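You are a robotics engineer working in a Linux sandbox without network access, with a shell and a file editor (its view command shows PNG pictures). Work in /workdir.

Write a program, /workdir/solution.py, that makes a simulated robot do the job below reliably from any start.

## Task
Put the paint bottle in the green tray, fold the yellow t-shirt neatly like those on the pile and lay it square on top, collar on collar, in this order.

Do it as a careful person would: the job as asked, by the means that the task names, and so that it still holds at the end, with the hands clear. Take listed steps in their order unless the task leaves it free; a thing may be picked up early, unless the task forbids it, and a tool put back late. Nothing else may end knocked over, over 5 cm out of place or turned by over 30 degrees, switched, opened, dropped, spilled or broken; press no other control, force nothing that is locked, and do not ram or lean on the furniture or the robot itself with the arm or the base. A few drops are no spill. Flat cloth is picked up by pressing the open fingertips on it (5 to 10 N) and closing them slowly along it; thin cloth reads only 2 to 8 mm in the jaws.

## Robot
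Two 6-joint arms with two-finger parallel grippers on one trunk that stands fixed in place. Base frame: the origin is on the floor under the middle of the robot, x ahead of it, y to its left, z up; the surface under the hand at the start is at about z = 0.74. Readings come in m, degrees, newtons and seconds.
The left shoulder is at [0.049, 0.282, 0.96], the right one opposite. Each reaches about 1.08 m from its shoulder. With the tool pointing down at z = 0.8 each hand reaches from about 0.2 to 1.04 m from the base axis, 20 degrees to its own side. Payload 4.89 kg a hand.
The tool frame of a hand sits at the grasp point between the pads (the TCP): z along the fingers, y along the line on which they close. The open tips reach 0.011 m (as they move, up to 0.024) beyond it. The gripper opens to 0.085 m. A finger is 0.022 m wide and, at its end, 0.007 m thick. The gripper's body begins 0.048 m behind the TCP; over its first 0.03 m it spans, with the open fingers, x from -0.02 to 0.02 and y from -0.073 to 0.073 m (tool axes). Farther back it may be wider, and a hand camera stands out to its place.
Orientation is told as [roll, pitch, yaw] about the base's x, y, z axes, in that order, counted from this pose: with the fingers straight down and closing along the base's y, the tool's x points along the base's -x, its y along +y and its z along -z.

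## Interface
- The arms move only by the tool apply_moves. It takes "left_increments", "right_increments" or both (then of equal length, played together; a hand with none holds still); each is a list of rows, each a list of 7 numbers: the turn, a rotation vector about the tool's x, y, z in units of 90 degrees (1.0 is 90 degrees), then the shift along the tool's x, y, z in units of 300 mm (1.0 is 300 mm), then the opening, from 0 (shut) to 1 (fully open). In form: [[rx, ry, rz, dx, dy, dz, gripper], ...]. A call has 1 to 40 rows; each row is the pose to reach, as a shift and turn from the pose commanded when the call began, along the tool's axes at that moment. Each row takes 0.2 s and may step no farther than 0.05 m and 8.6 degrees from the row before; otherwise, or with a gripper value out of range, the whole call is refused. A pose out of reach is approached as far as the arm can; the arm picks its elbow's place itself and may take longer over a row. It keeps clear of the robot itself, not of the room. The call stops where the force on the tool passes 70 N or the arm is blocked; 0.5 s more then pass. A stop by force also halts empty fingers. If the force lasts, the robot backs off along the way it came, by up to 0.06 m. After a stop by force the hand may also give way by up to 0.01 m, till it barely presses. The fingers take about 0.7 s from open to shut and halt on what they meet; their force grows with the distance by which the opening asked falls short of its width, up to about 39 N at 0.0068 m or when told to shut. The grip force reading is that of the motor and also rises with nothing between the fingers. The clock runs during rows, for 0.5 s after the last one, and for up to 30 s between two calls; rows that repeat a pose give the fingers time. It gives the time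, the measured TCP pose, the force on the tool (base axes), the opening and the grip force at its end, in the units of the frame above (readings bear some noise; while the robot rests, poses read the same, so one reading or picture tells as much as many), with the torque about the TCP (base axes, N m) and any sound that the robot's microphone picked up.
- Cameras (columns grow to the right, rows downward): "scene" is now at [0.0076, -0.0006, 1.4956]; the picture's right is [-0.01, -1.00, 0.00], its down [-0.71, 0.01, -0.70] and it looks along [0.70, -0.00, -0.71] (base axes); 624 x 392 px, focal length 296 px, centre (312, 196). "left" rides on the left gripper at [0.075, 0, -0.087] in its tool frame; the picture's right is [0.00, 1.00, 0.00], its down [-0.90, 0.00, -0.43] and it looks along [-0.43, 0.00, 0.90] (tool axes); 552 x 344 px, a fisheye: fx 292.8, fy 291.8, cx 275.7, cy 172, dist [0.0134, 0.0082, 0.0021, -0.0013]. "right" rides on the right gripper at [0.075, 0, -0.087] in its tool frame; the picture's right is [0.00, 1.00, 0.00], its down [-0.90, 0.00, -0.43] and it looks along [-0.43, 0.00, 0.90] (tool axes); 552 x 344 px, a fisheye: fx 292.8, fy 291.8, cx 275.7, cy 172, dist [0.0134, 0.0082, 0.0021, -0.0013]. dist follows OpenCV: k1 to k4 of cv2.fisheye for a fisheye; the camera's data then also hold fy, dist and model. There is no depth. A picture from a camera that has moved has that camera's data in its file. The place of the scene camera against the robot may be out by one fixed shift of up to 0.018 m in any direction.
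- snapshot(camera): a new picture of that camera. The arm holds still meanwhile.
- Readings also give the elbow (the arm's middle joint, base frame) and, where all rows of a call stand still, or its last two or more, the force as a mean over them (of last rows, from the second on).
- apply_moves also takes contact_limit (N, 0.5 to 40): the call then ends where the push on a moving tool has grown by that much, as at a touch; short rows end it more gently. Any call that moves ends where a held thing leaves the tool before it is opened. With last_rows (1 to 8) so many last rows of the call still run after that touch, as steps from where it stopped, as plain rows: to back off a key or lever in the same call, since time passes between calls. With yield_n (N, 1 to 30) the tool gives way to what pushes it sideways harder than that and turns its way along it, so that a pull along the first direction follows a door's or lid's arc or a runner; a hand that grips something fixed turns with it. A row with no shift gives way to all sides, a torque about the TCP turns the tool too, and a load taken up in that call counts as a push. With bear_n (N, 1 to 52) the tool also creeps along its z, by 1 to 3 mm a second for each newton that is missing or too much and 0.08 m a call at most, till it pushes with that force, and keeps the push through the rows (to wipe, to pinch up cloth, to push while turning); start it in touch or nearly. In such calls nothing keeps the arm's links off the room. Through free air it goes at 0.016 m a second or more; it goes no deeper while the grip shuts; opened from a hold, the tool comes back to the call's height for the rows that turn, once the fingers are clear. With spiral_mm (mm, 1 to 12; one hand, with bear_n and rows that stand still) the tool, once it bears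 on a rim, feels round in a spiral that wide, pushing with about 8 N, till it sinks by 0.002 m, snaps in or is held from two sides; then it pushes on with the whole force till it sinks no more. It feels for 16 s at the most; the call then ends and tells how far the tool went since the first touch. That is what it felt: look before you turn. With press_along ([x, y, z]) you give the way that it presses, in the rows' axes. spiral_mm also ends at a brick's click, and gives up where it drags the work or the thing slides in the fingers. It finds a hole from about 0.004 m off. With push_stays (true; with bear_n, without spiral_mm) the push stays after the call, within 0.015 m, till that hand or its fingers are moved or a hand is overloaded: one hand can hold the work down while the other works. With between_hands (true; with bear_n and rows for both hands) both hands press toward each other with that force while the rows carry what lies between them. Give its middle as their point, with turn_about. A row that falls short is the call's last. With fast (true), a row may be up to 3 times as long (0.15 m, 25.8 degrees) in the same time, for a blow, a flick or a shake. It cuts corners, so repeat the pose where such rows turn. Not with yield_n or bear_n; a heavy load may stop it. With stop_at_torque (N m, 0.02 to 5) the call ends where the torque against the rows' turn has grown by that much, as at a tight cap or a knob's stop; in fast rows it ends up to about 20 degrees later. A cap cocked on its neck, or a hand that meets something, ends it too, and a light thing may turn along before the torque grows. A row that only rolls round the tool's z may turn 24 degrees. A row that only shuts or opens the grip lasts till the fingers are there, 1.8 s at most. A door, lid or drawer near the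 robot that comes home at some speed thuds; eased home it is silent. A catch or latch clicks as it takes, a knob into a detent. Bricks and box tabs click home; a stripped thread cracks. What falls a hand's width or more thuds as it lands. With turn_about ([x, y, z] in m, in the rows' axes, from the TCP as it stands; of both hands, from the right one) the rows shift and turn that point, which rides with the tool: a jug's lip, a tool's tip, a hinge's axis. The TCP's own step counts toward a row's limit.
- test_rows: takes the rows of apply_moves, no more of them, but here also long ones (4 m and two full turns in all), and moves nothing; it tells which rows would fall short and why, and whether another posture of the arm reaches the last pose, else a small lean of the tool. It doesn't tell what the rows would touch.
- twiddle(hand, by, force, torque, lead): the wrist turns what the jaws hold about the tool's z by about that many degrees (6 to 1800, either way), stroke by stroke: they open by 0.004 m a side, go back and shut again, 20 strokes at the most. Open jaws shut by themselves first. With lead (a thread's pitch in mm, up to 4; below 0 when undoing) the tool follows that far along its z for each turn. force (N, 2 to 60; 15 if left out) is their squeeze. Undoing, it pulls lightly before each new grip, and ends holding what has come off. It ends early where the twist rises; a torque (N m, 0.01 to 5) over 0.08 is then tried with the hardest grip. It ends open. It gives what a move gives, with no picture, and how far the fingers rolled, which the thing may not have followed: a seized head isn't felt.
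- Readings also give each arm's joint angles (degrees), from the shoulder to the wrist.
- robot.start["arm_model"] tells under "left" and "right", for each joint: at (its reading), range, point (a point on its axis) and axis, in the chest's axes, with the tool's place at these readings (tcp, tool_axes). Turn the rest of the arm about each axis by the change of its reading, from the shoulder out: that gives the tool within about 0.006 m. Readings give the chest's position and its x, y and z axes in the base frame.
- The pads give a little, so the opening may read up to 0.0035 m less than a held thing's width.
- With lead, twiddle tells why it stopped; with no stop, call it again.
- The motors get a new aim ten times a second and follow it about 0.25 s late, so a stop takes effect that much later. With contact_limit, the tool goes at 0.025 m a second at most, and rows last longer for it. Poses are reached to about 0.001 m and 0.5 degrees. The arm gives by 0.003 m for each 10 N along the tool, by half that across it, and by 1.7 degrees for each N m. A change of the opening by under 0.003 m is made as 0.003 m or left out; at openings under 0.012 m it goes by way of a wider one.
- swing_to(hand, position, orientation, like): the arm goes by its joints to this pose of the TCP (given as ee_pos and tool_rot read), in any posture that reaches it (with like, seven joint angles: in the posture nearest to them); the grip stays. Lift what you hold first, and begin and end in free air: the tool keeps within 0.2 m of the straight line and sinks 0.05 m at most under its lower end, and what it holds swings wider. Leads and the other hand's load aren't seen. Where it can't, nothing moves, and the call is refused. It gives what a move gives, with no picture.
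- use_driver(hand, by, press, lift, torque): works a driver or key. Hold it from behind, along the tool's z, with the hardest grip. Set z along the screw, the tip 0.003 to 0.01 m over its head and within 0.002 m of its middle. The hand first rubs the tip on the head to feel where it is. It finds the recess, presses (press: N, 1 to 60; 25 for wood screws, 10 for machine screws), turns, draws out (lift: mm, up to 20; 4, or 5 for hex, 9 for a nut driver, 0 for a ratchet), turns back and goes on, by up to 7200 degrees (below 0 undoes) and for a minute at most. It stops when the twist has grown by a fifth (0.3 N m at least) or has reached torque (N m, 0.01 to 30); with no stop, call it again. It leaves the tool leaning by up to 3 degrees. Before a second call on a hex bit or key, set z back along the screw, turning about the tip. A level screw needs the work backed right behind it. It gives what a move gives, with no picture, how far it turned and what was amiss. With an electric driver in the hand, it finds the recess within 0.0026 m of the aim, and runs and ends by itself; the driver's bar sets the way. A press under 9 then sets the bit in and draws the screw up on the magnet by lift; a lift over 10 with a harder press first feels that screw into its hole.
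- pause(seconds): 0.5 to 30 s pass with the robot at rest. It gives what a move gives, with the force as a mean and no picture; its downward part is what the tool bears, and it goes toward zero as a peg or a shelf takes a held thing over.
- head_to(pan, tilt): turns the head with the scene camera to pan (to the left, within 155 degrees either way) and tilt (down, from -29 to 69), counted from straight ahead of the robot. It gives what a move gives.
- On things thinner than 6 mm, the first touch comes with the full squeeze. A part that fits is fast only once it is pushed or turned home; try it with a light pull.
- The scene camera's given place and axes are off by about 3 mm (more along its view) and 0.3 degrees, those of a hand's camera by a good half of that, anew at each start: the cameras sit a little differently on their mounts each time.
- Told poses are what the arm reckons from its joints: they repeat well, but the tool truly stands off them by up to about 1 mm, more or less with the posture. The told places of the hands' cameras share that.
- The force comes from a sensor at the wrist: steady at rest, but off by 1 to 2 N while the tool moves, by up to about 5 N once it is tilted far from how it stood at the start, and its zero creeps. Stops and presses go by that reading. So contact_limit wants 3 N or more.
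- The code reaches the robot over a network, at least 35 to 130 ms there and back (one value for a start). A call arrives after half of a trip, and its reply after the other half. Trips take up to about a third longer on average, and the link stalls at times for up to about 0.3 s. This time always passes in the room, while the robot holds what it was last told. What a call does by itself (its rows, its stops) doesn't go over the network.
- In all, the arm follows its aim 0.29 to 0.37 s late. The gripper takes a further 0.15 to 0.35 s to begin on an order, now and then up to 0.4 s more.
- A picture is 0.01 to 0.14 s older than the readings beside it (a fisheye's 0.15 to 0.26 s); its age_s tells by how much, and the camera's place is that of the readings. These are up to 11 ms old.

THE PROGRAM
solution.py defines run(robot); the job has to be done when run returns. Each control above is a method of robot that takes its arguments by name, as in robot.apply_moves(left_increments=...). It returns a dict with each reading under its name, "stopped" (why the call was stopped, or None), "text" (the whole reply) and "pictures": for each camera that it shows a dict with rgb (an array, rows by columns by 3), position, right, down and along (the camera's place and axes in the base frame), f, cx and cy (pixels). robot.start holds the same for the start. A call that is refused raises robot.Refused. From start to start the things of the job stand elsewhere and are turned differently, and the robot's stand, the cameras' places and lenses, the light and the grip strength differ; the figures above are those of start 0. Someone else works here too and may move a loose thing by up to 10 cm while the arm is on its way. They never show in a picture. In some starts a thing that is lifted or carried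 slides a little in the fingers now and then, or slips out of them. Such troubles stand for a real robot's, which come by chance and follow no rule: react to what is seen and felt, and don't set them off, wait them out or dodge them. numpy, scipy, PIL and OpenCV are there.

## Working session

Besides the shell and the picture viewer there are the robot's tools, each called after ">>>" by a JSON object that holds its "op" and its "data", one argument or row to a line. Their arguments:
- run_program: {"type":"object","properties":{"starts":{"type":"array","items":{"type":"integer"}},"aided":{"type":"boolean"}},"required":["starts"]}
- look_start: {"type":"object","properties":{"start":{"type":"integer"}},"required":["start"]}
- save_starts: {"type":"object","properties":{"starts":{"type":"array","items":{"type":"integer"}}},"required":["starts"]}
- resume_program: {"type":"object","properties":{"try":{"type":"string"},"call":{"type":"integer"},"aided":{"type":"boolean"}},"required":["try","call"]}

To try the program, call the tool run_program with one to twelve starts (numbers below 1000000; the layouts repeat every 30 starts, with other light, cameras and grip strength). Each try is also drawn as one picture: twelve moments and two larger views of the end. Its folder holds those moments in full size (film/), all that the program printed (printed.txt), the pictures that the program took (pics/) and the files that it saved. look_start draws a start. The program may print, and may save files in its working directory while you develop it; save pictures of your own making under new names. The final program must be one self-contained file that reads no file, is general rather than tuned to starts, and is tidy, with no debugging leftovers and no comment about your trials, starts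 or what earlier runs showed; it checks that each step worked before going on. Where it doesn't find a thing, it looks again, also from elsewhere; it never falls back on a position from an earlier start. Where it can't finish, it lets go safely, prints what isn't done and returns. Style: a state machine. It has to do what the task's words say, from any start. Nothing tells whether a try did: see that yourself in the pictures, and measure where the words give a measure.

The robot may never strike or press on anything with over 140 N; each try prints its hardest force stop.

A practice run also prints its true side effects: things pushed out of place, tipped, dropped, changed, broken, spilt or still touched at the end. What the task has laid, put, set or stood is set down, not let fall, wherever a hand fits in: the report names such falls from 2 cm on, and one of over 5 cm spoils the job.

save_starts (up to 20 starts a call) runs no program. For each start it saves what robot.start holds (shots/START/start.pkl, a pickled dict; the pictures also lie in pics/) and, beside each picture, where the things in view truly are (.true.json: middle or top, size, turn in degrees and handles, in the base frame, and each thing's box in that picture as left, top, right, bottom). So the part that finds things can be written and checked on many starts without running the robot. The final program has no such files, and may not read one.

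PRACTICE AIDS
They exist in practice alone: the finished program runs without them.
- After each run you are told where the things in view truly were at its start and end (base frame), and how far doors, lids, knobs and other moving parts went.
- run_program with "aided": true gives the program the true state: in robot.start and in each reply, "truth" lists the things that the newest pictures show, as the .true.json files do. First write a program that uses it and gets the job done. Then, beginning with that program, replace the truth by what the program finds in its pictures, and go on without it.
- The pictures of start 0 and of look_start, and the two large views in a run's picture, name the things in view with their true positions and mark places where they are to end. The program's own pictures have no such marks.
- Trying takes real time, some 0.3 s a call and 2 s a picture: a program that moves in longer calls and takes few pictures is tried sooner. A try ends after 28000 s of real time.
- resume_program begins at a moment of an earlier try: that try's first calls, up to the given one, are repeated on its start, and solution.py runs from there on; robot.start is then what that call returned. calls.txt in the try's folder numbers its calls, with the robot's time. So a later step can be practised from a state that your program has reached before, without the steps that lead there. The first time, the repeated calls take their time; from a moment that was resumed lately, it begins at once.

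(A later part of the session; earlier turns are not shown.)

View /workdir/pics/all0.png

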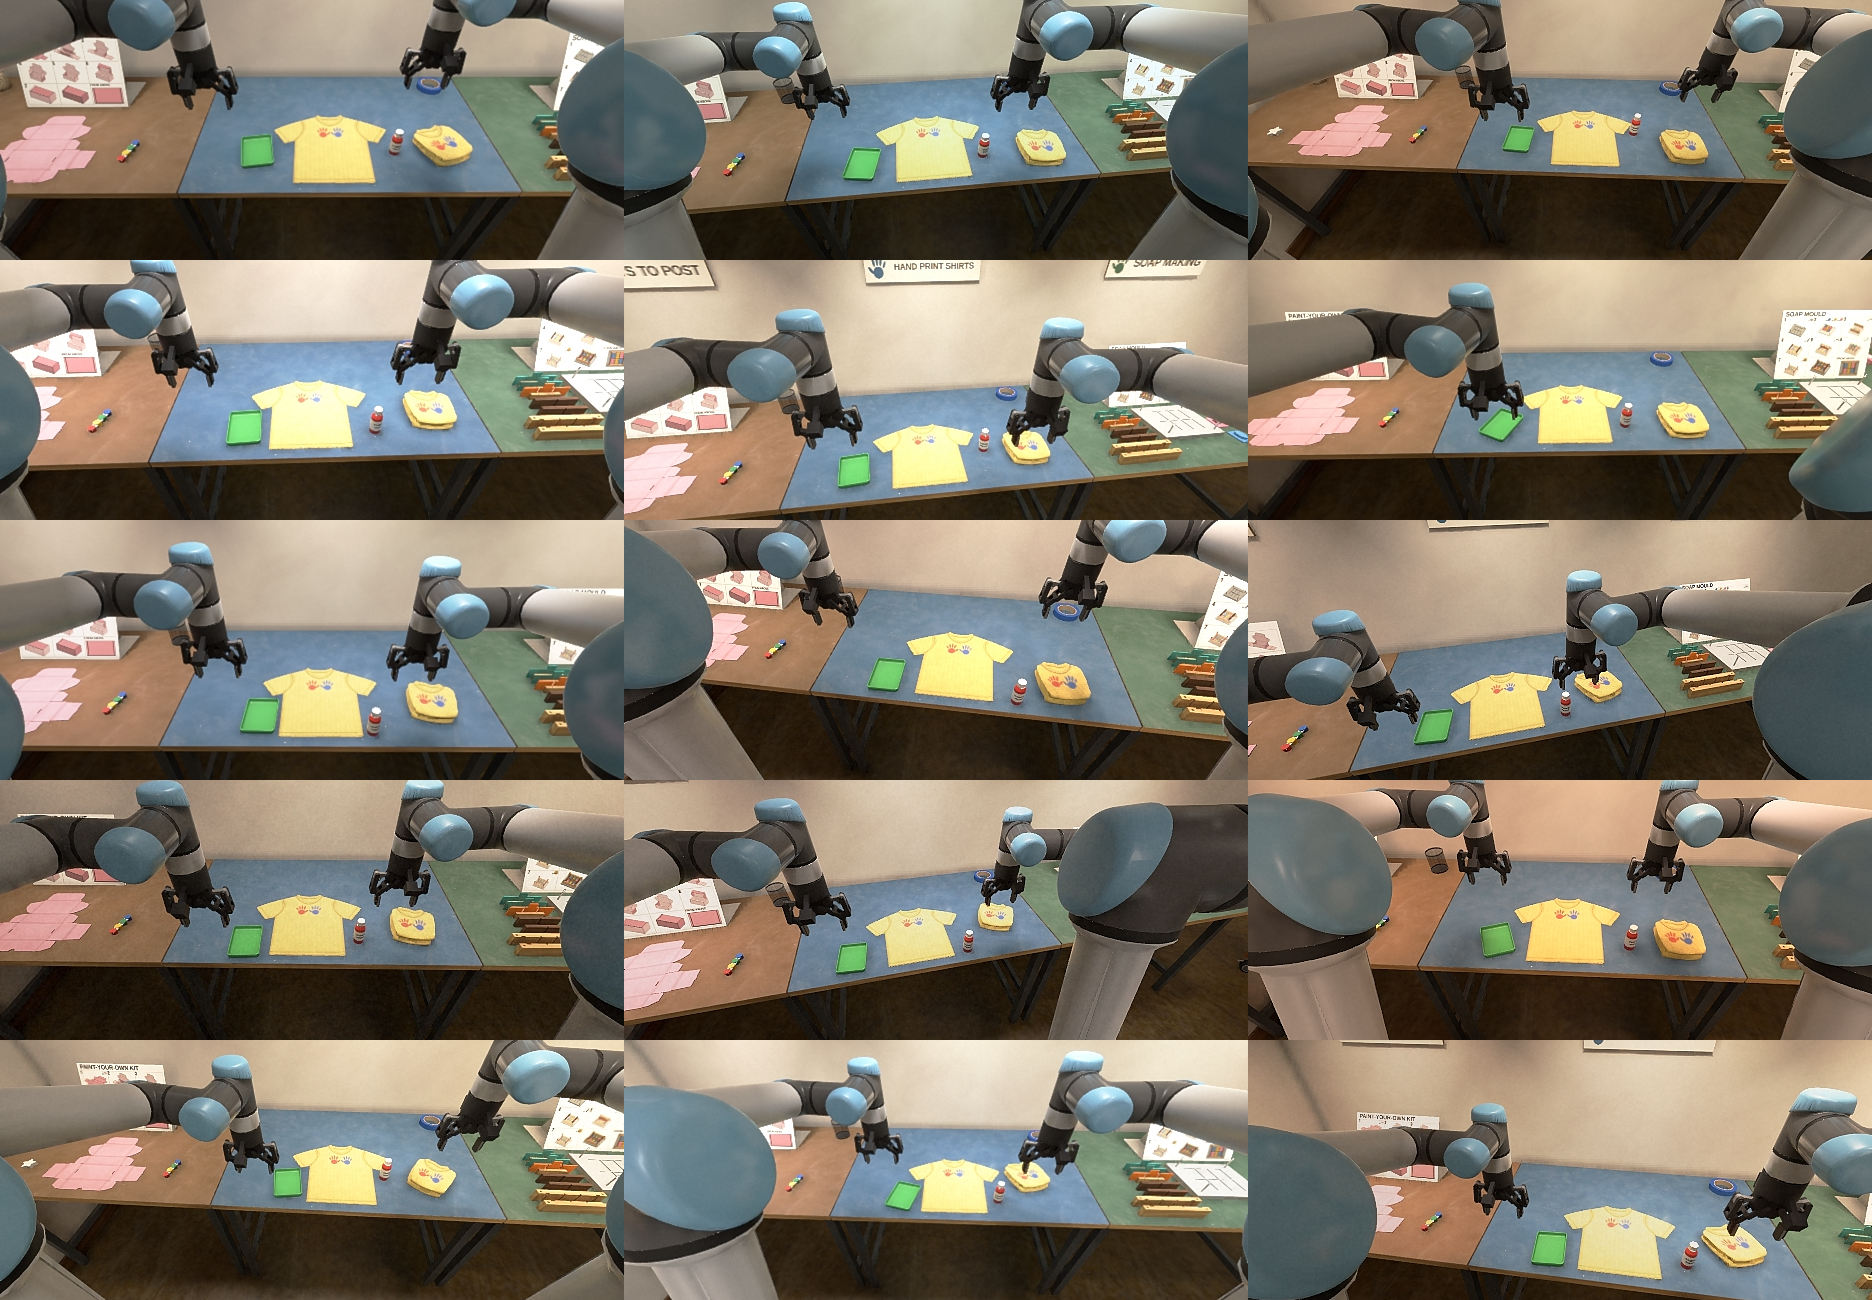

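View /workdir/pics/all1.png

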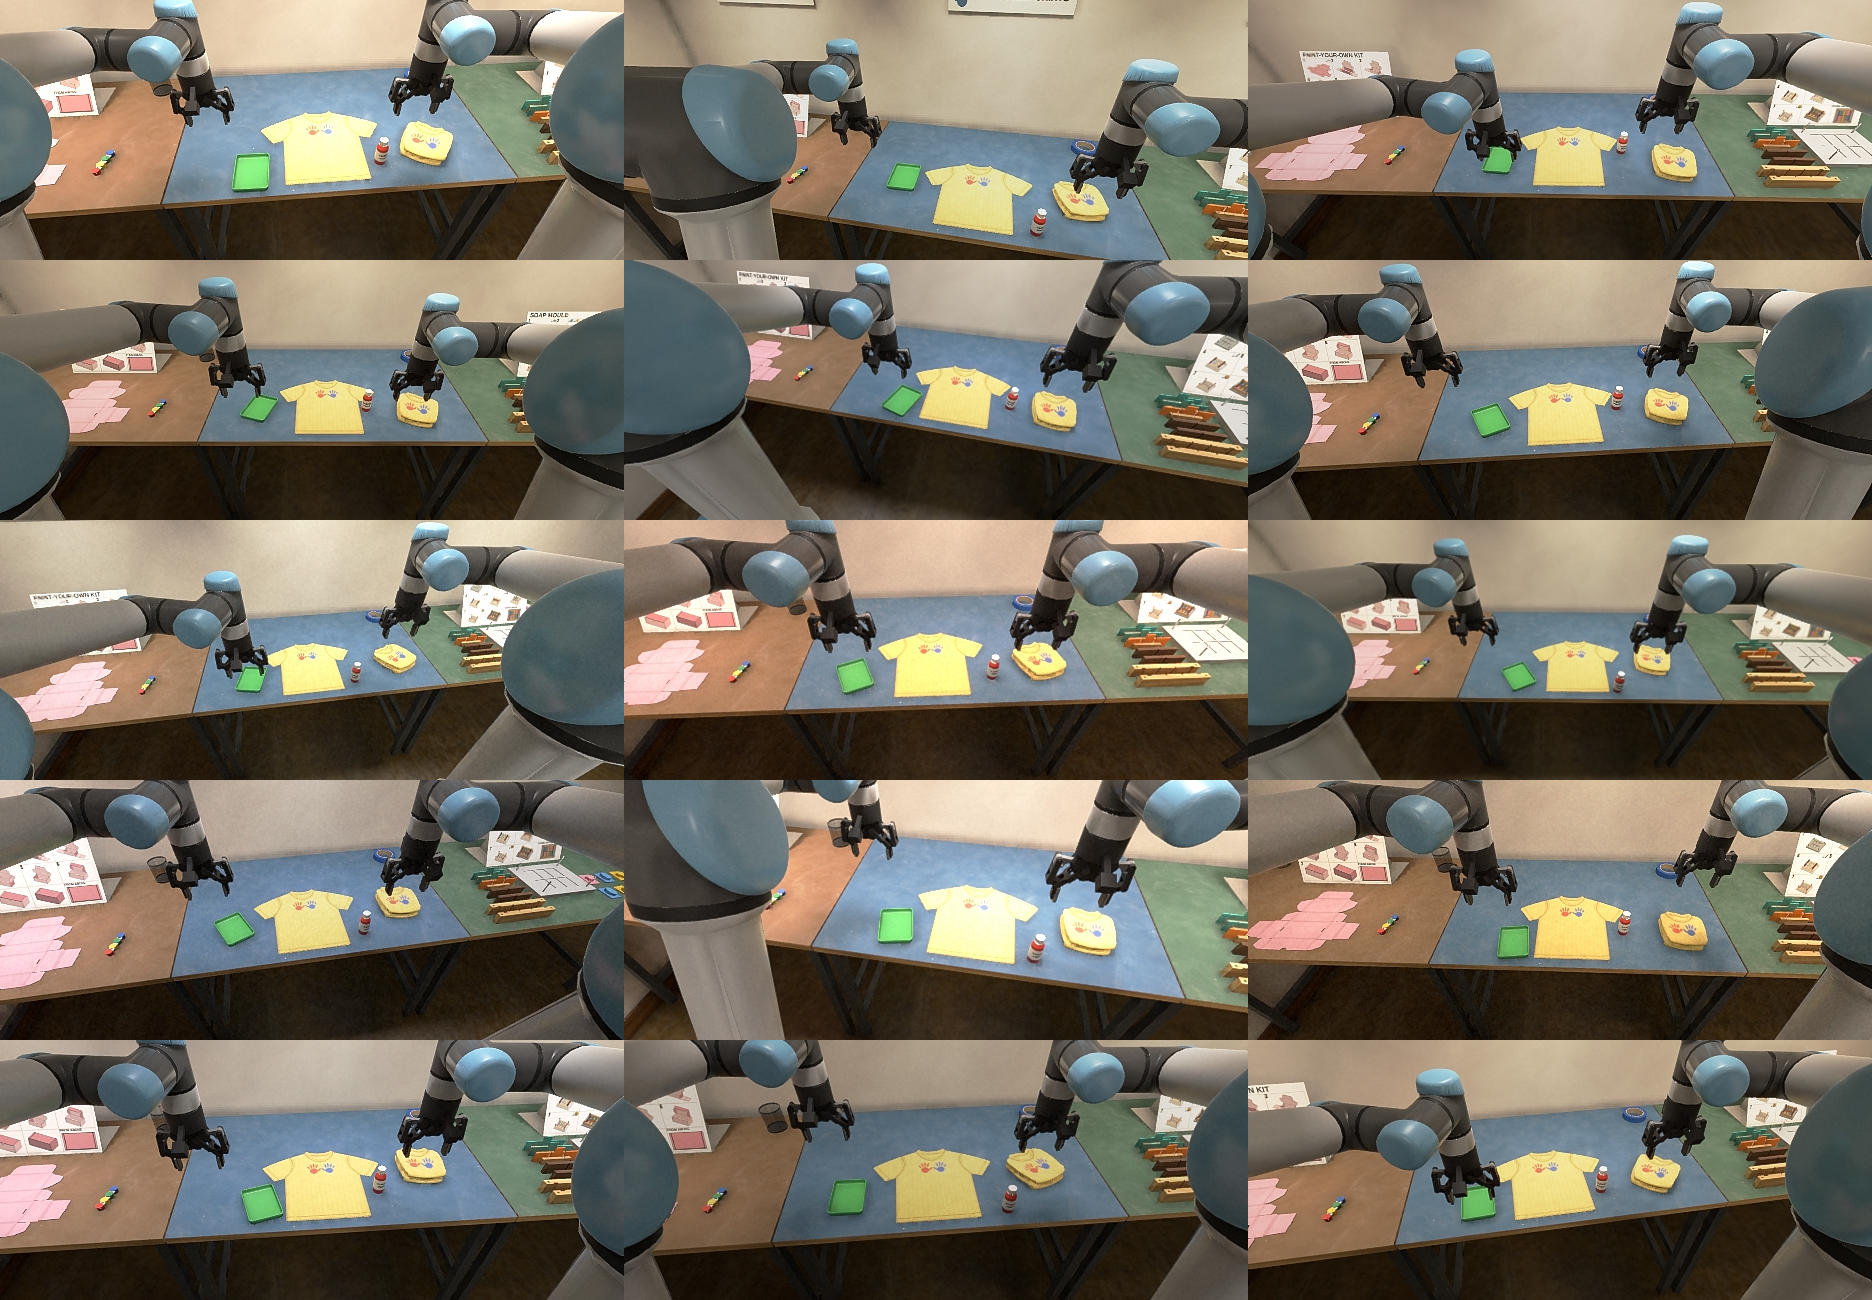

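```bash
mkdir -p /workdir/dev; cd /workdir; cat > dev/base.py <<'E'
import numpy as np, cv2, time
from scipy.spatial.transform import Rotation as Rot, Slerp

DOWN = np.diag([-1.0, 1.0, -1.0])
HANDS = ("left", "right")
def rpy(r=0, p=0, y=0):
    return Rot.from_euler("xyz", [r, p, y], degrees=True).as_matrix() @ DOWN
def to_rpy(R):
    return Rot.from_matrix(R @ DOWN).as_euler("xyz", degrees=True)
def V(*a): return np.array(a, float)

class Arms:
    def __init__(s, robot):
        s.robot = robot
        s.last = robot.start
        s.p, s.R, s.g = {}, {}, {}
        for h in HANDS:
            s.sync(h)
            gap = s.last[h + "_finger_gap"]
            s.g[h] = 0.0 if gap < 0.012 else min(1.0, gap / 0.085)
    def sync(s, h):
        s.p[h] = np.array(s.last[h + "_ee_pos"], float)
        s.R[h] = rpy(*s.last[h + "_tool_rot"])
    def rows(s, h, poses):
        out = []
        for p, R, g in poses:
            out.append([*(Rot.from_matrix(s.R[h].T @ R).as_rotvec() / (np.pi / 2)), *(s.R[h].T @ (p - s.p[h]) / 0.3), float(np.clip(g, 0, 1))])
        return [[float(x) for x in r] for r in out]
    def play(s, paths, **kw):
        n = max(len(v) for v in paths.values())
        paths = {h: list(v) + [v[-1]] * (n - len(v)) for h, v in paths.items()}
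        for i in range(0, n, 40):
            part = {h: v[i:i + 40] for h, v in paths.items()}
            s.last = s.robot.apply_moves(**{h + "_increments": s.rows(h, v) for h, v in part.items()}, **kw)
            for h, v in part.items():
                s.p[h], s.R[h], s.g[h] = v[-1]
                if s.last["stopped"] or "bear_n" in kw or np.linalg.norm(s.p[h] - s.last[h + "_ee_pos"]) > 0.006:
                    s.sync(h)
            if s.last["stopped"]:
                break
        return s.last
    def plan(s, legs, step=0.04, turn=8.0):
        """legs: list of {hand: (p, R, g)}; None keeps."""
        hands = sorted({h for l in legs for h in l})
        cur = {h: (s.p[h], s.R[h], s.g[h]) for h in hands}
        paths = {h: [] for h in hands}
        for leg in legs:
            to = {h: tuple(c if v is None else v for v, c in zip(leg.get(h, (None,) * 3), cur[h])) for h in hands}
            n = 1
            for h in hands:
                n = max(n, int(np.ceil(np.linalg.norm(to[h][0] - cur[h][0]) / step)),
                        int(np.ceil(np.degrees(Rot.from_matrix(cur[h][1].T @ to[h][1]).magnitude()) / turn)))
            for h in hands:
                rv = Rot.from_matrix(cur[h][1].T @ to[h][1]).as_rotvec()
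                for k in range(1, n + 1):
                    f = k / n
                    paths[h].append((cur[h][0] + f * (np.asarray(to[h][0], float) - cur[h][0]), cur[h][1] @ Rot.from_rotvec(f * rv).as_matrix(), cur[h][2] + f * (to[h][2] - cur[h][2])))
            cur = {h: (np.asarray(to[h][0], float), to[h][1], to[h][2]) for h in hands}
        return paths
    def go(s, *legs, step=0.04, turn=8.0, **kw):
        return s.play(s.plan(legs, step, turn), **kw)
    def show(s, tag=""):
        r = s.last
        print(tag, "t", r["t"], r["stopped"], "|", " | ".join(f"{h[0]} {r[h+'_ee_pos']} {r[h+'_tool_rot']} F{r[h+'_force']} gap {r[h+'_finger_gap']} f{r[h+'_finger_force']}" for h in HANDS))
E
cat > dev/p1.py <<'E'
def run(robot):
    a = Arms(robot)
    t0=time.time()
    a.go({"right": (V(0.80,-0.075,1.0), rpy(0,20,0), 1), "left": (V(0.6,0.4,1.0),rpy(),1)})
    a.show(); print(a.last["text"]); print(a.last["pictures"].keys(), time.time()-t0)
    robot.snapshot(camera="right")
    a.go({"right": (V(0.92,-0.075,0.85), rpy(0,0,0), 1)}); a.show()
    robot.snapshot(camera="right")
    a.go({"right": (V(0.85,-0.47,0.90), rpy(0,0,0), 1)}); a.show()
    robot.snapshot(camera="right")
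    a.go({"right": (V(0.66,-0.47,0.80), rpy(0,-30,0), 1)}); a.show()
    robot.snapshot(camera="right")
    a.go({"right": (V(0.66,-0.47,0.95), rpy(0,0,0), 1)},{"right": (V(0.62,-0.15,0.95), rpy(0,0,0), 1)},{"right": (V(0.62,-0.17,0.77), rpy(0,-30,0), 1)}); a.show()
    robot.snapshot(camera="right")
    print(time.time()-t0)
E
cat dev/base.py dev/p1.py > solution.py
```

```text
(no output)
```

>>> {"op": "run_program", "data": {
  "starts": [0],
  "aided": true
}}

```text
start 0: the program ran to its end; ended at 15 s after 10 calls; force stops 0; side effects: none; picture: runs/003_start0/film.png
truly, at the start (base frame, m): paint bottle middle [0.759, -0.299, 0.79], turned -88.0 degrees; green tray inside top [0.759, 0.193, 0.744], turned -81.0 degrees; yellow t-shirt middle [0.799, -0.075, 0.742], its own corners (two of the hem, then the upper outer ends) [[0.616, 0.06, 0.742], [0.616, -0.21, 0.745], [0.886, -0.285, 0.743], [0.887, 0.134, 0.743]], the middle of its top edge [0.96, -0.075, 0.742], 100% lying open; green tray middle [0.759, 0.193, 0.75], turned -81.0 degrees; folded yellow t-shirt middle [0.785, -0.473, 0.77], turned -68.0 degrees; folded yellow t-shirt middle [0.78, -0.466, 0.75], turned -71.0 degrees
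truly, at the end (base frame, m): paint bottle middle [0.759, -0.299, 0.79], turned -88.0 degrees; green tray inside top [0.759, 0.193, 0.744], turned -81.0 degrees; yellow t-shirt middle [0.799, -0.075, 0.742], its own corners (two of the hem, then the upper outer ends) [[0.616, 0.06, 0.742], [0.616, -0.21, 0.745], [0.886, -0.285, 0.743], [0.887, 0.134, 0.743]], the middle of its top edge [0.96, -0.075, 0.742], 100% lying open; folded yellow t-shirt middle [0.78, -0.466, 0.75], turned -71.0 degrees; folded yellow t-shirt middle [0.785, -0.473, 0.77], turned -68.0 degrees; green tray middle [0.759, 0.193, 0.75], turned -81.0 degrees; paint pot strip middle [0.76, 0.65, 0.748], turned -12.0 degrees
 t 2.3 None | l [0.6, 0.4004, 1.0006] [-0.1, -0.1, 0.0] F[-0.2, -0.6, 0.6] gap 0.0851 f0.0 | r [0.7852, -0.0958, 1.0075] [0.0, 17.8, 0.0] F[0.3, 0.7, -0.3] gap 0.0851 f0.0
t: 2.3
left_ee_pos: [0.6, 0.4004, 1.0006]
left_tool_rot: [-0.1, -0.1, 0.0]
left_force: [-0.2, -0.6, 0.6]
left_ft_torque: [0.09, -0.04, 0.0]
left_finger_gap: 0.0851
left_finger_force: 0.0
left_joint angles: [-12.3, 7.7, 0.0, 103.0, 110.8, 89.9, -12.3]
left_elbow: [0.1169, 0.4251, 1.3809]
right_ee_pos: [0.7852, -0.0958, 1.0075]
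right_tool_rot: [0.0, 17.8, 0.0]
right_force: [0.3, 0.7, -0.3]
right_ft_torque: [-0.12, 0.08, 0.02]
right_finger_gap: 0.0851
right_finger_force: 0.0
right_joint angles: [13.1, 67.2, 0.0, 1.5, 51.3, 86.1, 12.5]
right_elbow: [0.44, -0.3241, 1.1249]
right hand out of reach, approached as far as the arm can: row 7 (row 7: joint 3 at its end (1 is at the shoulder); short by 0.027 m and 2.0 degrees)
left joints allow a turn about the tool's z of: [160.0, -180.0]
right joints allow a turn about the tool's z of: [160.0, -180.0]
chest position: [-0.0, 0.0, 0.9602]
chest axes: [[1.0, 0.0001, 0.0001], [-0.0001, 1.0, -0.0001], [-0.0001, 0.0001, 1.0]]
head pan, tilt: [-0.4, 45.4]
dict_keys([]) 2.5465471744537354
 t 4.0 None | l [0.6001, 0.4004, 1.0003] [0.0, 0.0, 0.0] F[-0.2, -0.3, 0.4] gap 0.0851 f0.1 | r [0.881, -0.0819, 0.8935] [0.4, 4.8, 0.0] F[-0.2, 0.2, 0.1] gap 0.0851 f0.1
 t 7.7 None | l [0.6, 0.4007, 1.0003] [0.0, 0.0, 0.0] F[0.1, -0.4, 0.4] gap 0.0851 f0.0 | r [0.8507, -0.4693, 0.9011] [-0.2, -0.1, 0.2] F[-0.2, 0.2, 0.0] gap 0.0851 f0.0
 t 10.6 None | l [0.6, 0.4007, 1.0003] [0.0, 0.0, 0.0] F[0.7, -0.1, 0.4] gap 0.0851 f0.0 | r [0.661, -0.4705, 0.8005] [-0.4, -30.1, 0.2] F[0.1, -0.5, 0.5] gap 0.0851 f0.0
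 t 14.9 None | l [0.6, 0.4005, 1.0003] [0.0, 0.0, 0.0] F[-0.2, -0.8, 0.3] gap 0.0851 f0.0 | r [0.6203, -0.1697, 0.7696] [-0.3, -30.1, 0.1] F[-0.2, -0.7, 0.6] gap 0.0851 f0.0
24.737763166427612
```

```bash
cd /workdir; ls -R runs/003_start0; cat runs/003_start0/calls.txt; python3 -c "
from PIL import Image
import glob
fs=sorted(glob.glob('runs/003_start0/pics/*right.png'))[-5:]
im=Image.new('RGB',(552*3//2*2,344*3//2*3))
for i,f in enumerate(fs):
    im.paste(Image.open(f).resize((828,516),Image.BICUBIC),((i%2)*828,(i//2)*516))
im.save('pics/a.png')
"
```

```text
runs/003_start0:
calls.txt
film
film.png
pics
printed.txt
solution.py

runs/003_start0/film:
00_0s.png
01_0s.png
02_8s.png
03_8s.png
04_8s.png
05_8s.png
06_15s.png
07_15s.png
08_15s.png
09_15s.png
10_15s.png
11_15s.png

runs/003_start0/pics:
000_left.json
000_left.png
000_right.json
000_right.png
000_scene.json
000_scene.png
002_right.json
002_right.png
004_right.json
004_right.png
007_right.json
007_right.png
009_right.json
009_right.png
012_right.json
012_right.png
1 2.3 s apply_moves
2 2.3 s snapshot
3 4.0 s apply_moves
4 4.1 s snapshot
5 7.7 s apply_moves
6 7.8 s snapshot
7 10.6 s apply_moves
8 10.6 s snapshot
9 14.9 s apply_moves
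10 15.0 s snapshot
```

View /workdir/pics/a.png

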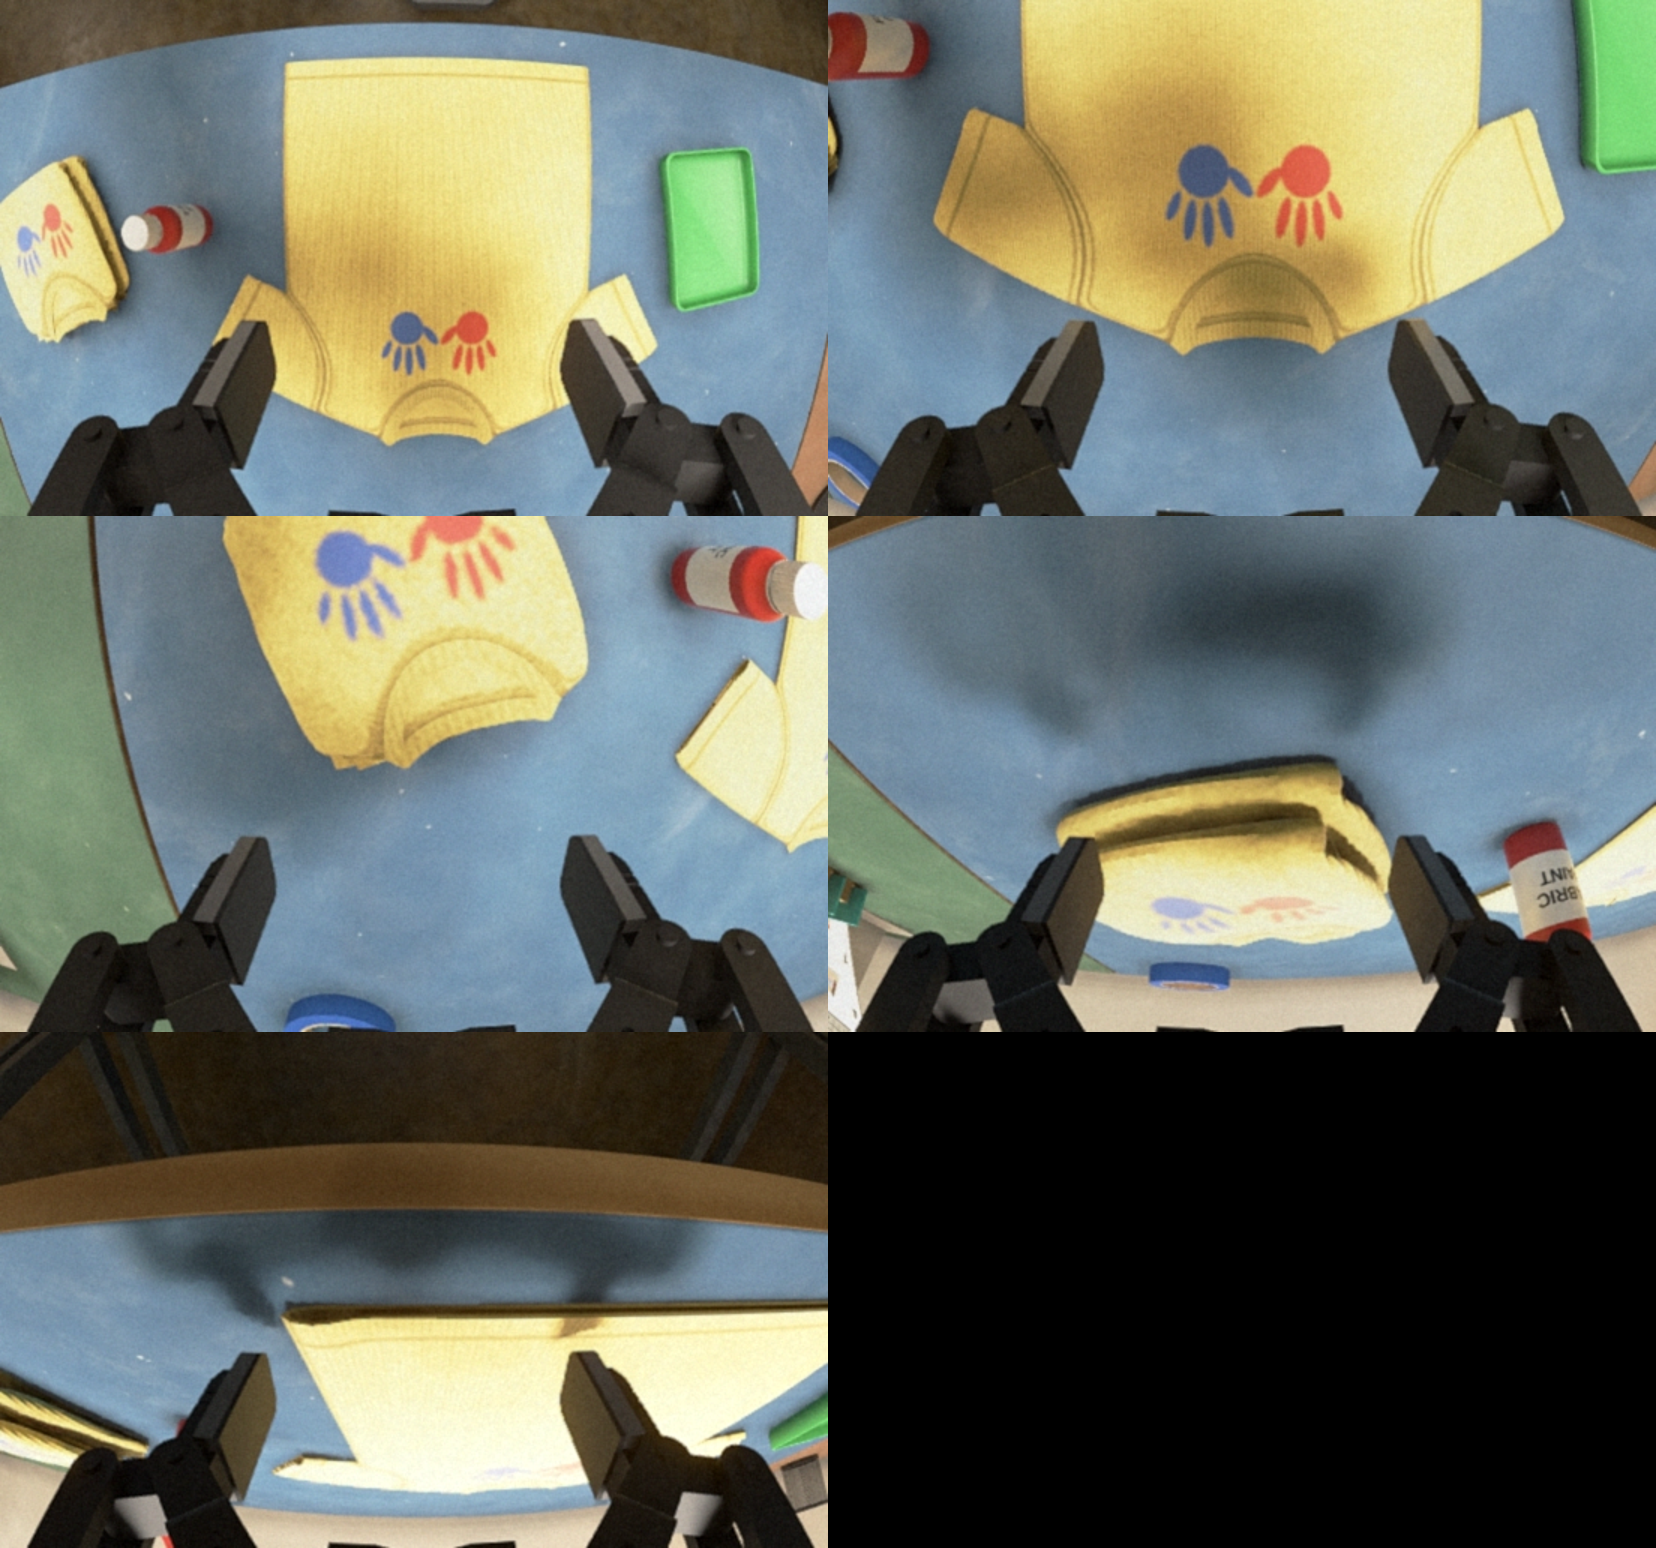

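View /workdir/runs/003_start0/film.png

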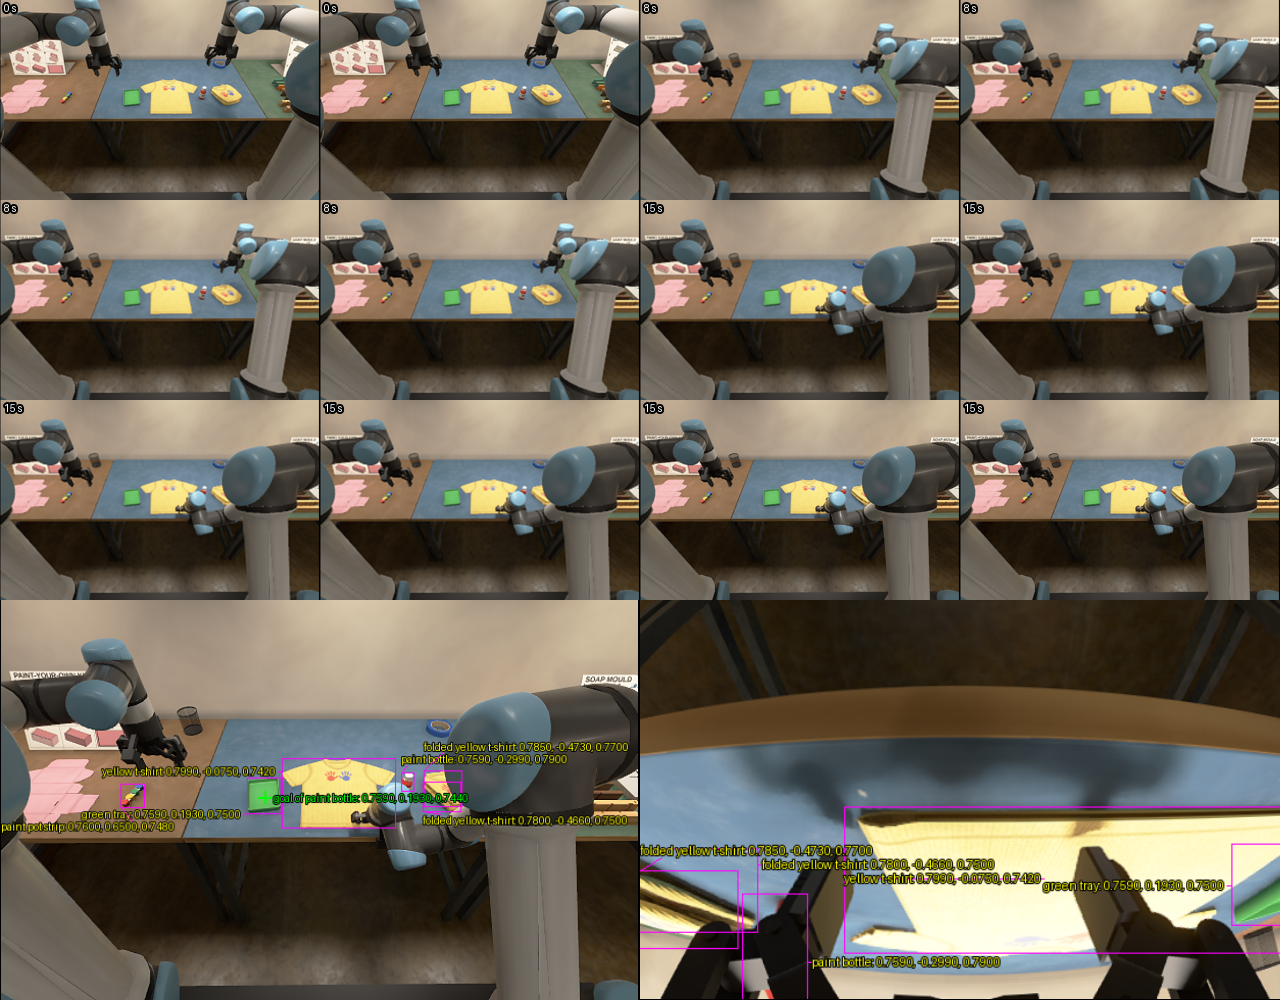

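```bash
cd /workdir; cat >> dev/base.py <<'E'

def shirt_truth(r):
    for t in r.get("truth", []) if isinstance(r.get("truth", []), list) else r["truth"]["things"]:
        if t["name"] == "yellow t-shirt": return t
def snap(a, cam="scene", tag=""):
    r = a.robot.snapshot(camera=cam)
    t = shirt_truth(r)
    if t and tag: print("  truth", tag, t["centre"], t.get("own_corners"), "neck", t.get("neck"), "top", t["top_z"], t.get("lies_open"))
    return r["pictures"][cam]
def pinch(a, hands, force=7, n=10):
    a.play({h: [(a.p[h], a.R[h], a.g[h])] * 5 for h in hands}, bear_n=force); a.show("pressed")
    a.play({h: [(a.p[h], a.R[h], a.g[h] * max(0, 1 - (k + 1) / n)) for k in range(n + 3)] for h in hands}, bear_n=force); a.show("pinched")
E
cat > dev/sheet.py <<'E'
import sys,glob,os
from PIL import Image, ImageDraw
def last(): return sorted(glob.glob('/workdir/runs/*'),key=lambda p:int(os.path.basename(p).split('_')[0]))[-1]
run=sys.argv[1] if len(sys.argv)>1 and sys.argv[1]!='-' else last()
if not os.path.exists(run): run=glob.glob(f'/workdir/runs/{int(run):03d}_*')[0]
sel=sys.argv[2] if len(sys.argv)>2 else ':'
cols=int(sys.argv[3]) if len(sys.argv)>3 else 3
fs=[f for f in sorted(glob.glob(run+'/pics/*.png')) if not os.path.basename(f).startswith('000')]
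fs=eval(f'fs[{sel}]') if ':' in sel else [fs[int(i)] for i in sel.split(',')]
W,H=552,344
im=Image.new('RGB',(W*cols,H*((len(fs)+cols-1)//cols)))
for i,f in enumerate(fs):
    p=Image.open(f)
    if 'scene' in f: p=p.crop((174,84,450,256)).resize((W,H),Image.BICUBIC)
    else: p=p.rotate(180)
    ImageDraw.Draw(p).text((3,3),os.path.basename(f),fill=(255,255,255))
    im.paste(p,((i%cols)*W,(i//cols)*H))
im.save('/workdir/pics/a.png'); print(run,len(fs))
E
cat > dev/p2.py <<'E'
def run(robot):
    a = Arms(robot)
    yc=-0.075; x0=0.616
    L=V(x0+0.02,yc+0.125,0.765); Rr=V(x0+0.02,yc-0.125,0.765)
    up=V(0,0,0.12)
    a.go({"left": (L+up, rpy(), 0.5), "right": (Rr+up, rpy(), 0.5)},{"left": (L, None, None), "right": (Rr, None, None)}); a.show()
    snap(a,"left","a")
    pinch(a,HANDS)
    snap(a,"left","b")
    a.go({h:(a.p[h]+V(0.02,0,0.10),None,None) for h in HANDS},step=0.02); a.show()
    snap(a,"left","c"); snap(a,"right"); snap(a)
    a.go({h:(V(0.66,a.p[h][1],1.13),None,None) for h in HANDS},step=0.02); a.show()
    snap(a,"scene","d"); snap(a,"left")
    a.go({h:(V(0.58,a.p[h][1],1.13),None,None) for h in HANDS},{h:(V(0.58,a.p[h][1],1.09),None,None) for h in HANDS},
         {h:(V(0.75,a.p[h][1],0.95),rpy(0,-15,0),None) for h in HANDS},step=0.02); a.show()
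    snap(a,"scene","e")
    a.go({h:(V(0.92,a.p[h][1],0.77),rpy(0,-30,0),None) for h in HANDS},step=0.02); a.show()
    snap(a,"scene","f")
    a.go({h:(None,None,0.5) for h in HANDS},{h:(None,None,0.5) for h in HANDS},{h:(None,None,0.5) for h in HANDS},{h:(a.p[h]+V(0,0,0.1),None,None) for h in HANDS},step=0.02); a.show()
    a.go({"right": (V(0.76,-0.075,1.0), rpy(0,10,0), 1), "left": (V(0.6,0.4,1.0),rpy(),1)})
    snap(a,"right","g"); snap(a)
E
cat dev/base.py dev/p2.py > solution.py
```

```text
(no output)
```

>>> {"op": "run_program", "data": {
  "starts": [0],
  "aided": true
}}

```text
start 0: the program ran to its end; ended at 34 s after 20 calls; force stops 0; side effects: none; picture: runs/004_start0/film.png
truly, at the start (base frame, m): paint bottle middle [0.759, -0.299, 0.79], turned -88.0 degrees; green tray inside top [0.759, 0.193, 0.744], turned -81.0 degrees; yellow t-shirt middle [0.799, -0.075, 0.742], its own corners (two of the hem, then the upper outer ends) [[0.616, 0.06, 0.742], [0.616, -0.21, 0.745], [0.886, -0.285, 0.743], [0.887, 0.134, 0.743]], the middle of its top edge [0.96, -0.075, 0.742], 100% lying open; green tray middle [0.759, 0.193, 0.75], turned -81.0 degrees; folded yellow t-shirt middle [0.785, -0.473, 0.77], turned -68.0 degrees; folded yellow t-shirt middle [0.78, -0.466, 0.75], turned -71.0 degrees
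truly, at the end (base frame, m): paint bottle middle [0.759, -0.299, 0.79], turned -88.0 degrees; green tray inside top [0.759, 0.193, 0.744], turned -81.0 degrees; yellow t-shirt middle [0.818, -0.066, 0.745], its own corners (two of the hem, then the upper outer ends) [[0.914, 0.049, 0.753], [0.911, -0.192, 0.754], [0.727, -0.263, 0.743], [0.761, 0.132, 0.741]], the middle of its top edge [0.663, -0.058, 0.744], 86% lying open; green tray middle [0.759, 0.193, 0.75], turned -81.0 degrees; paint pot strip middle [0.76, 0.65, 0.748], turned -12.0 degrees
 0.7655] [0.3, -0.1, -0.1] F[0.1, 0.0, 0.6] gap 0.0421 f0.0
  truth a [0.798, -0.075, 0.742] [[0.617, 0.059, 0.743], [0.616, -0.209, 0.744], [0.886, -0.285, 0.743], [0.887, 0.134, 0.743]] neck [0.959, -0.075, 0.742] top 0.748 1.0
pressed t 4.4 None | l [0.6361, 0.0498, 0.7639] [-0.5, -0.1, 0.0] F[-1.3, -0.3, 7.5] gap 0.0423 f1.7 | r [0.6359, -0.1998, 0.7637] [0.6, -0.1, 0.0] F[-1.1, -0.4, 7.5] gap 0.0423 f1.3
pinched t 13.1 None | l [0.6363, 0.0482, 0.7663] [-0.7, -0.2, -0.3] F[-0.9, -5.3, 6.7] gap 0.0032 f16.1 | r [0.6364, -0.1977, 0.7662] [0.6, -0.1, 0.1] F[-0.8, 6.1, 6.7] gap 0.0037 f7.8
  truth b [0.79, -0.075, 0.742] [[0.619, 0.049, 0.742], [0.62, -0.198, 0.751], [0.877, -0.282, 0.743], [0.881, 0.132, 0.743]] neck [0.95, -0.076, 0.742] top 0.76 1.0
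 t 15.2 None | l [0.6553, 0.0476, 0.8622] [-0.4, -0.1, 0.1] F[-0.1, -4.5, -0.3] gap 0.0028 f14.8 | r [0.6559, -0.1977, 0.8626] [0.4, 0.0, 0.1] F[0.2, 4.2, -0.4] gap 0.0037 f6.4
  truth c [0.782, -0.072, 0.768] [[0.638, 0.049, 0.837], [0.639, -0.198, 0.848], [0.859, -0.28, 0.743], [0.865, 0.134, 0.743]] neck [0.933, -0.074, 0.742] top 0.857 0.93
 t 18.9 None | l [0.6604, 0.0451, 1.1261] [-0.3, -0.2, 0.1] F[-0.2, -3.3, -0.8] gap 0.0028 f14.5 | r [0.6599, -0.1952, 1.1256] [0.3, -0.1, 0.1] F[0.2, 3.0, -0.4] gap 0.0032 f5.2
  truth d [0.678, -0.068, 0.96] [[0.643, 0.046, 1.101], [0.643, -0.196, 1.111], [0.65, -0.217, 0.851], [0.641, 0.069, 0.863]] neck [0.689, -0.061, 0.802] top 1.12 0.21
 t 23.5 None | l [0.7493, 0.0468, 0.9462] [0.5, -14.6, 0.3] F[-0.1, -4.3, 0.6] gap 0.0028 f15.1 | r [0.7498, -0.1964, 0.9459] [-0.5, -14.8, 0.2] F[-0.6, 3.5, 0.5] gap 0.0032 f5.5
  truth e [0.731, -0.068, 0.808] [[0.739, 0.048, 0.918], [0.738, -0.197, 0.927], [0.699, -0.238, 0.743], [0.717, 0.103, 0.742]] neck [0.618, -0.063, 0.742] top 0.938 0.46
 t 26.9 None | l [0.9183, 0.049, 0.77] [0.3, -30.0, 0.0] F[-2.3, -5.6, 9.7] gap 0.0028 f14.9 | r [0.9187, -0.1975, 0.7696] [-0.5, -29.8, 0.4] F[-1.5, 4.1, 4.8] gap 0.0032 f5.9
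  truth f [0.817, -0.066, 0.745] [[0.915, 0.051, 0.742], [0.912, -0.198, 0.75], [0.724, -0.262, 0.743], [0.761, 0.132, 0.741]] neck [0.663, -0.058, 0.744] top 0.766 0.87
 t 30.8 None | l [0.92, 0.05, 0.8649] [0.9, -29.7, -0.1] F[0.0, -0.6, 0.2] gap 0.0428 f0.0 | r [0.9195, -0.1986, 0.8656] [-0.7, -29.8, 0.1] F[-0.1, -1.3, -0.2] gap 0.0421 f0.0
  truth g [0.818, -0.066, 0.745] [[0.914, 0.049, 0.753], [0.911, -0.192, 0.754], [0.727, -0.263, 0.743], [0.761, 0.132, 0.741]] neck [0.663, -0.058, 0.744] top 0.767 0.86
```

```bash
cd /workdir; python3 dev/sheet.py
```

```text
/workdir/runs/004_start0 11
```

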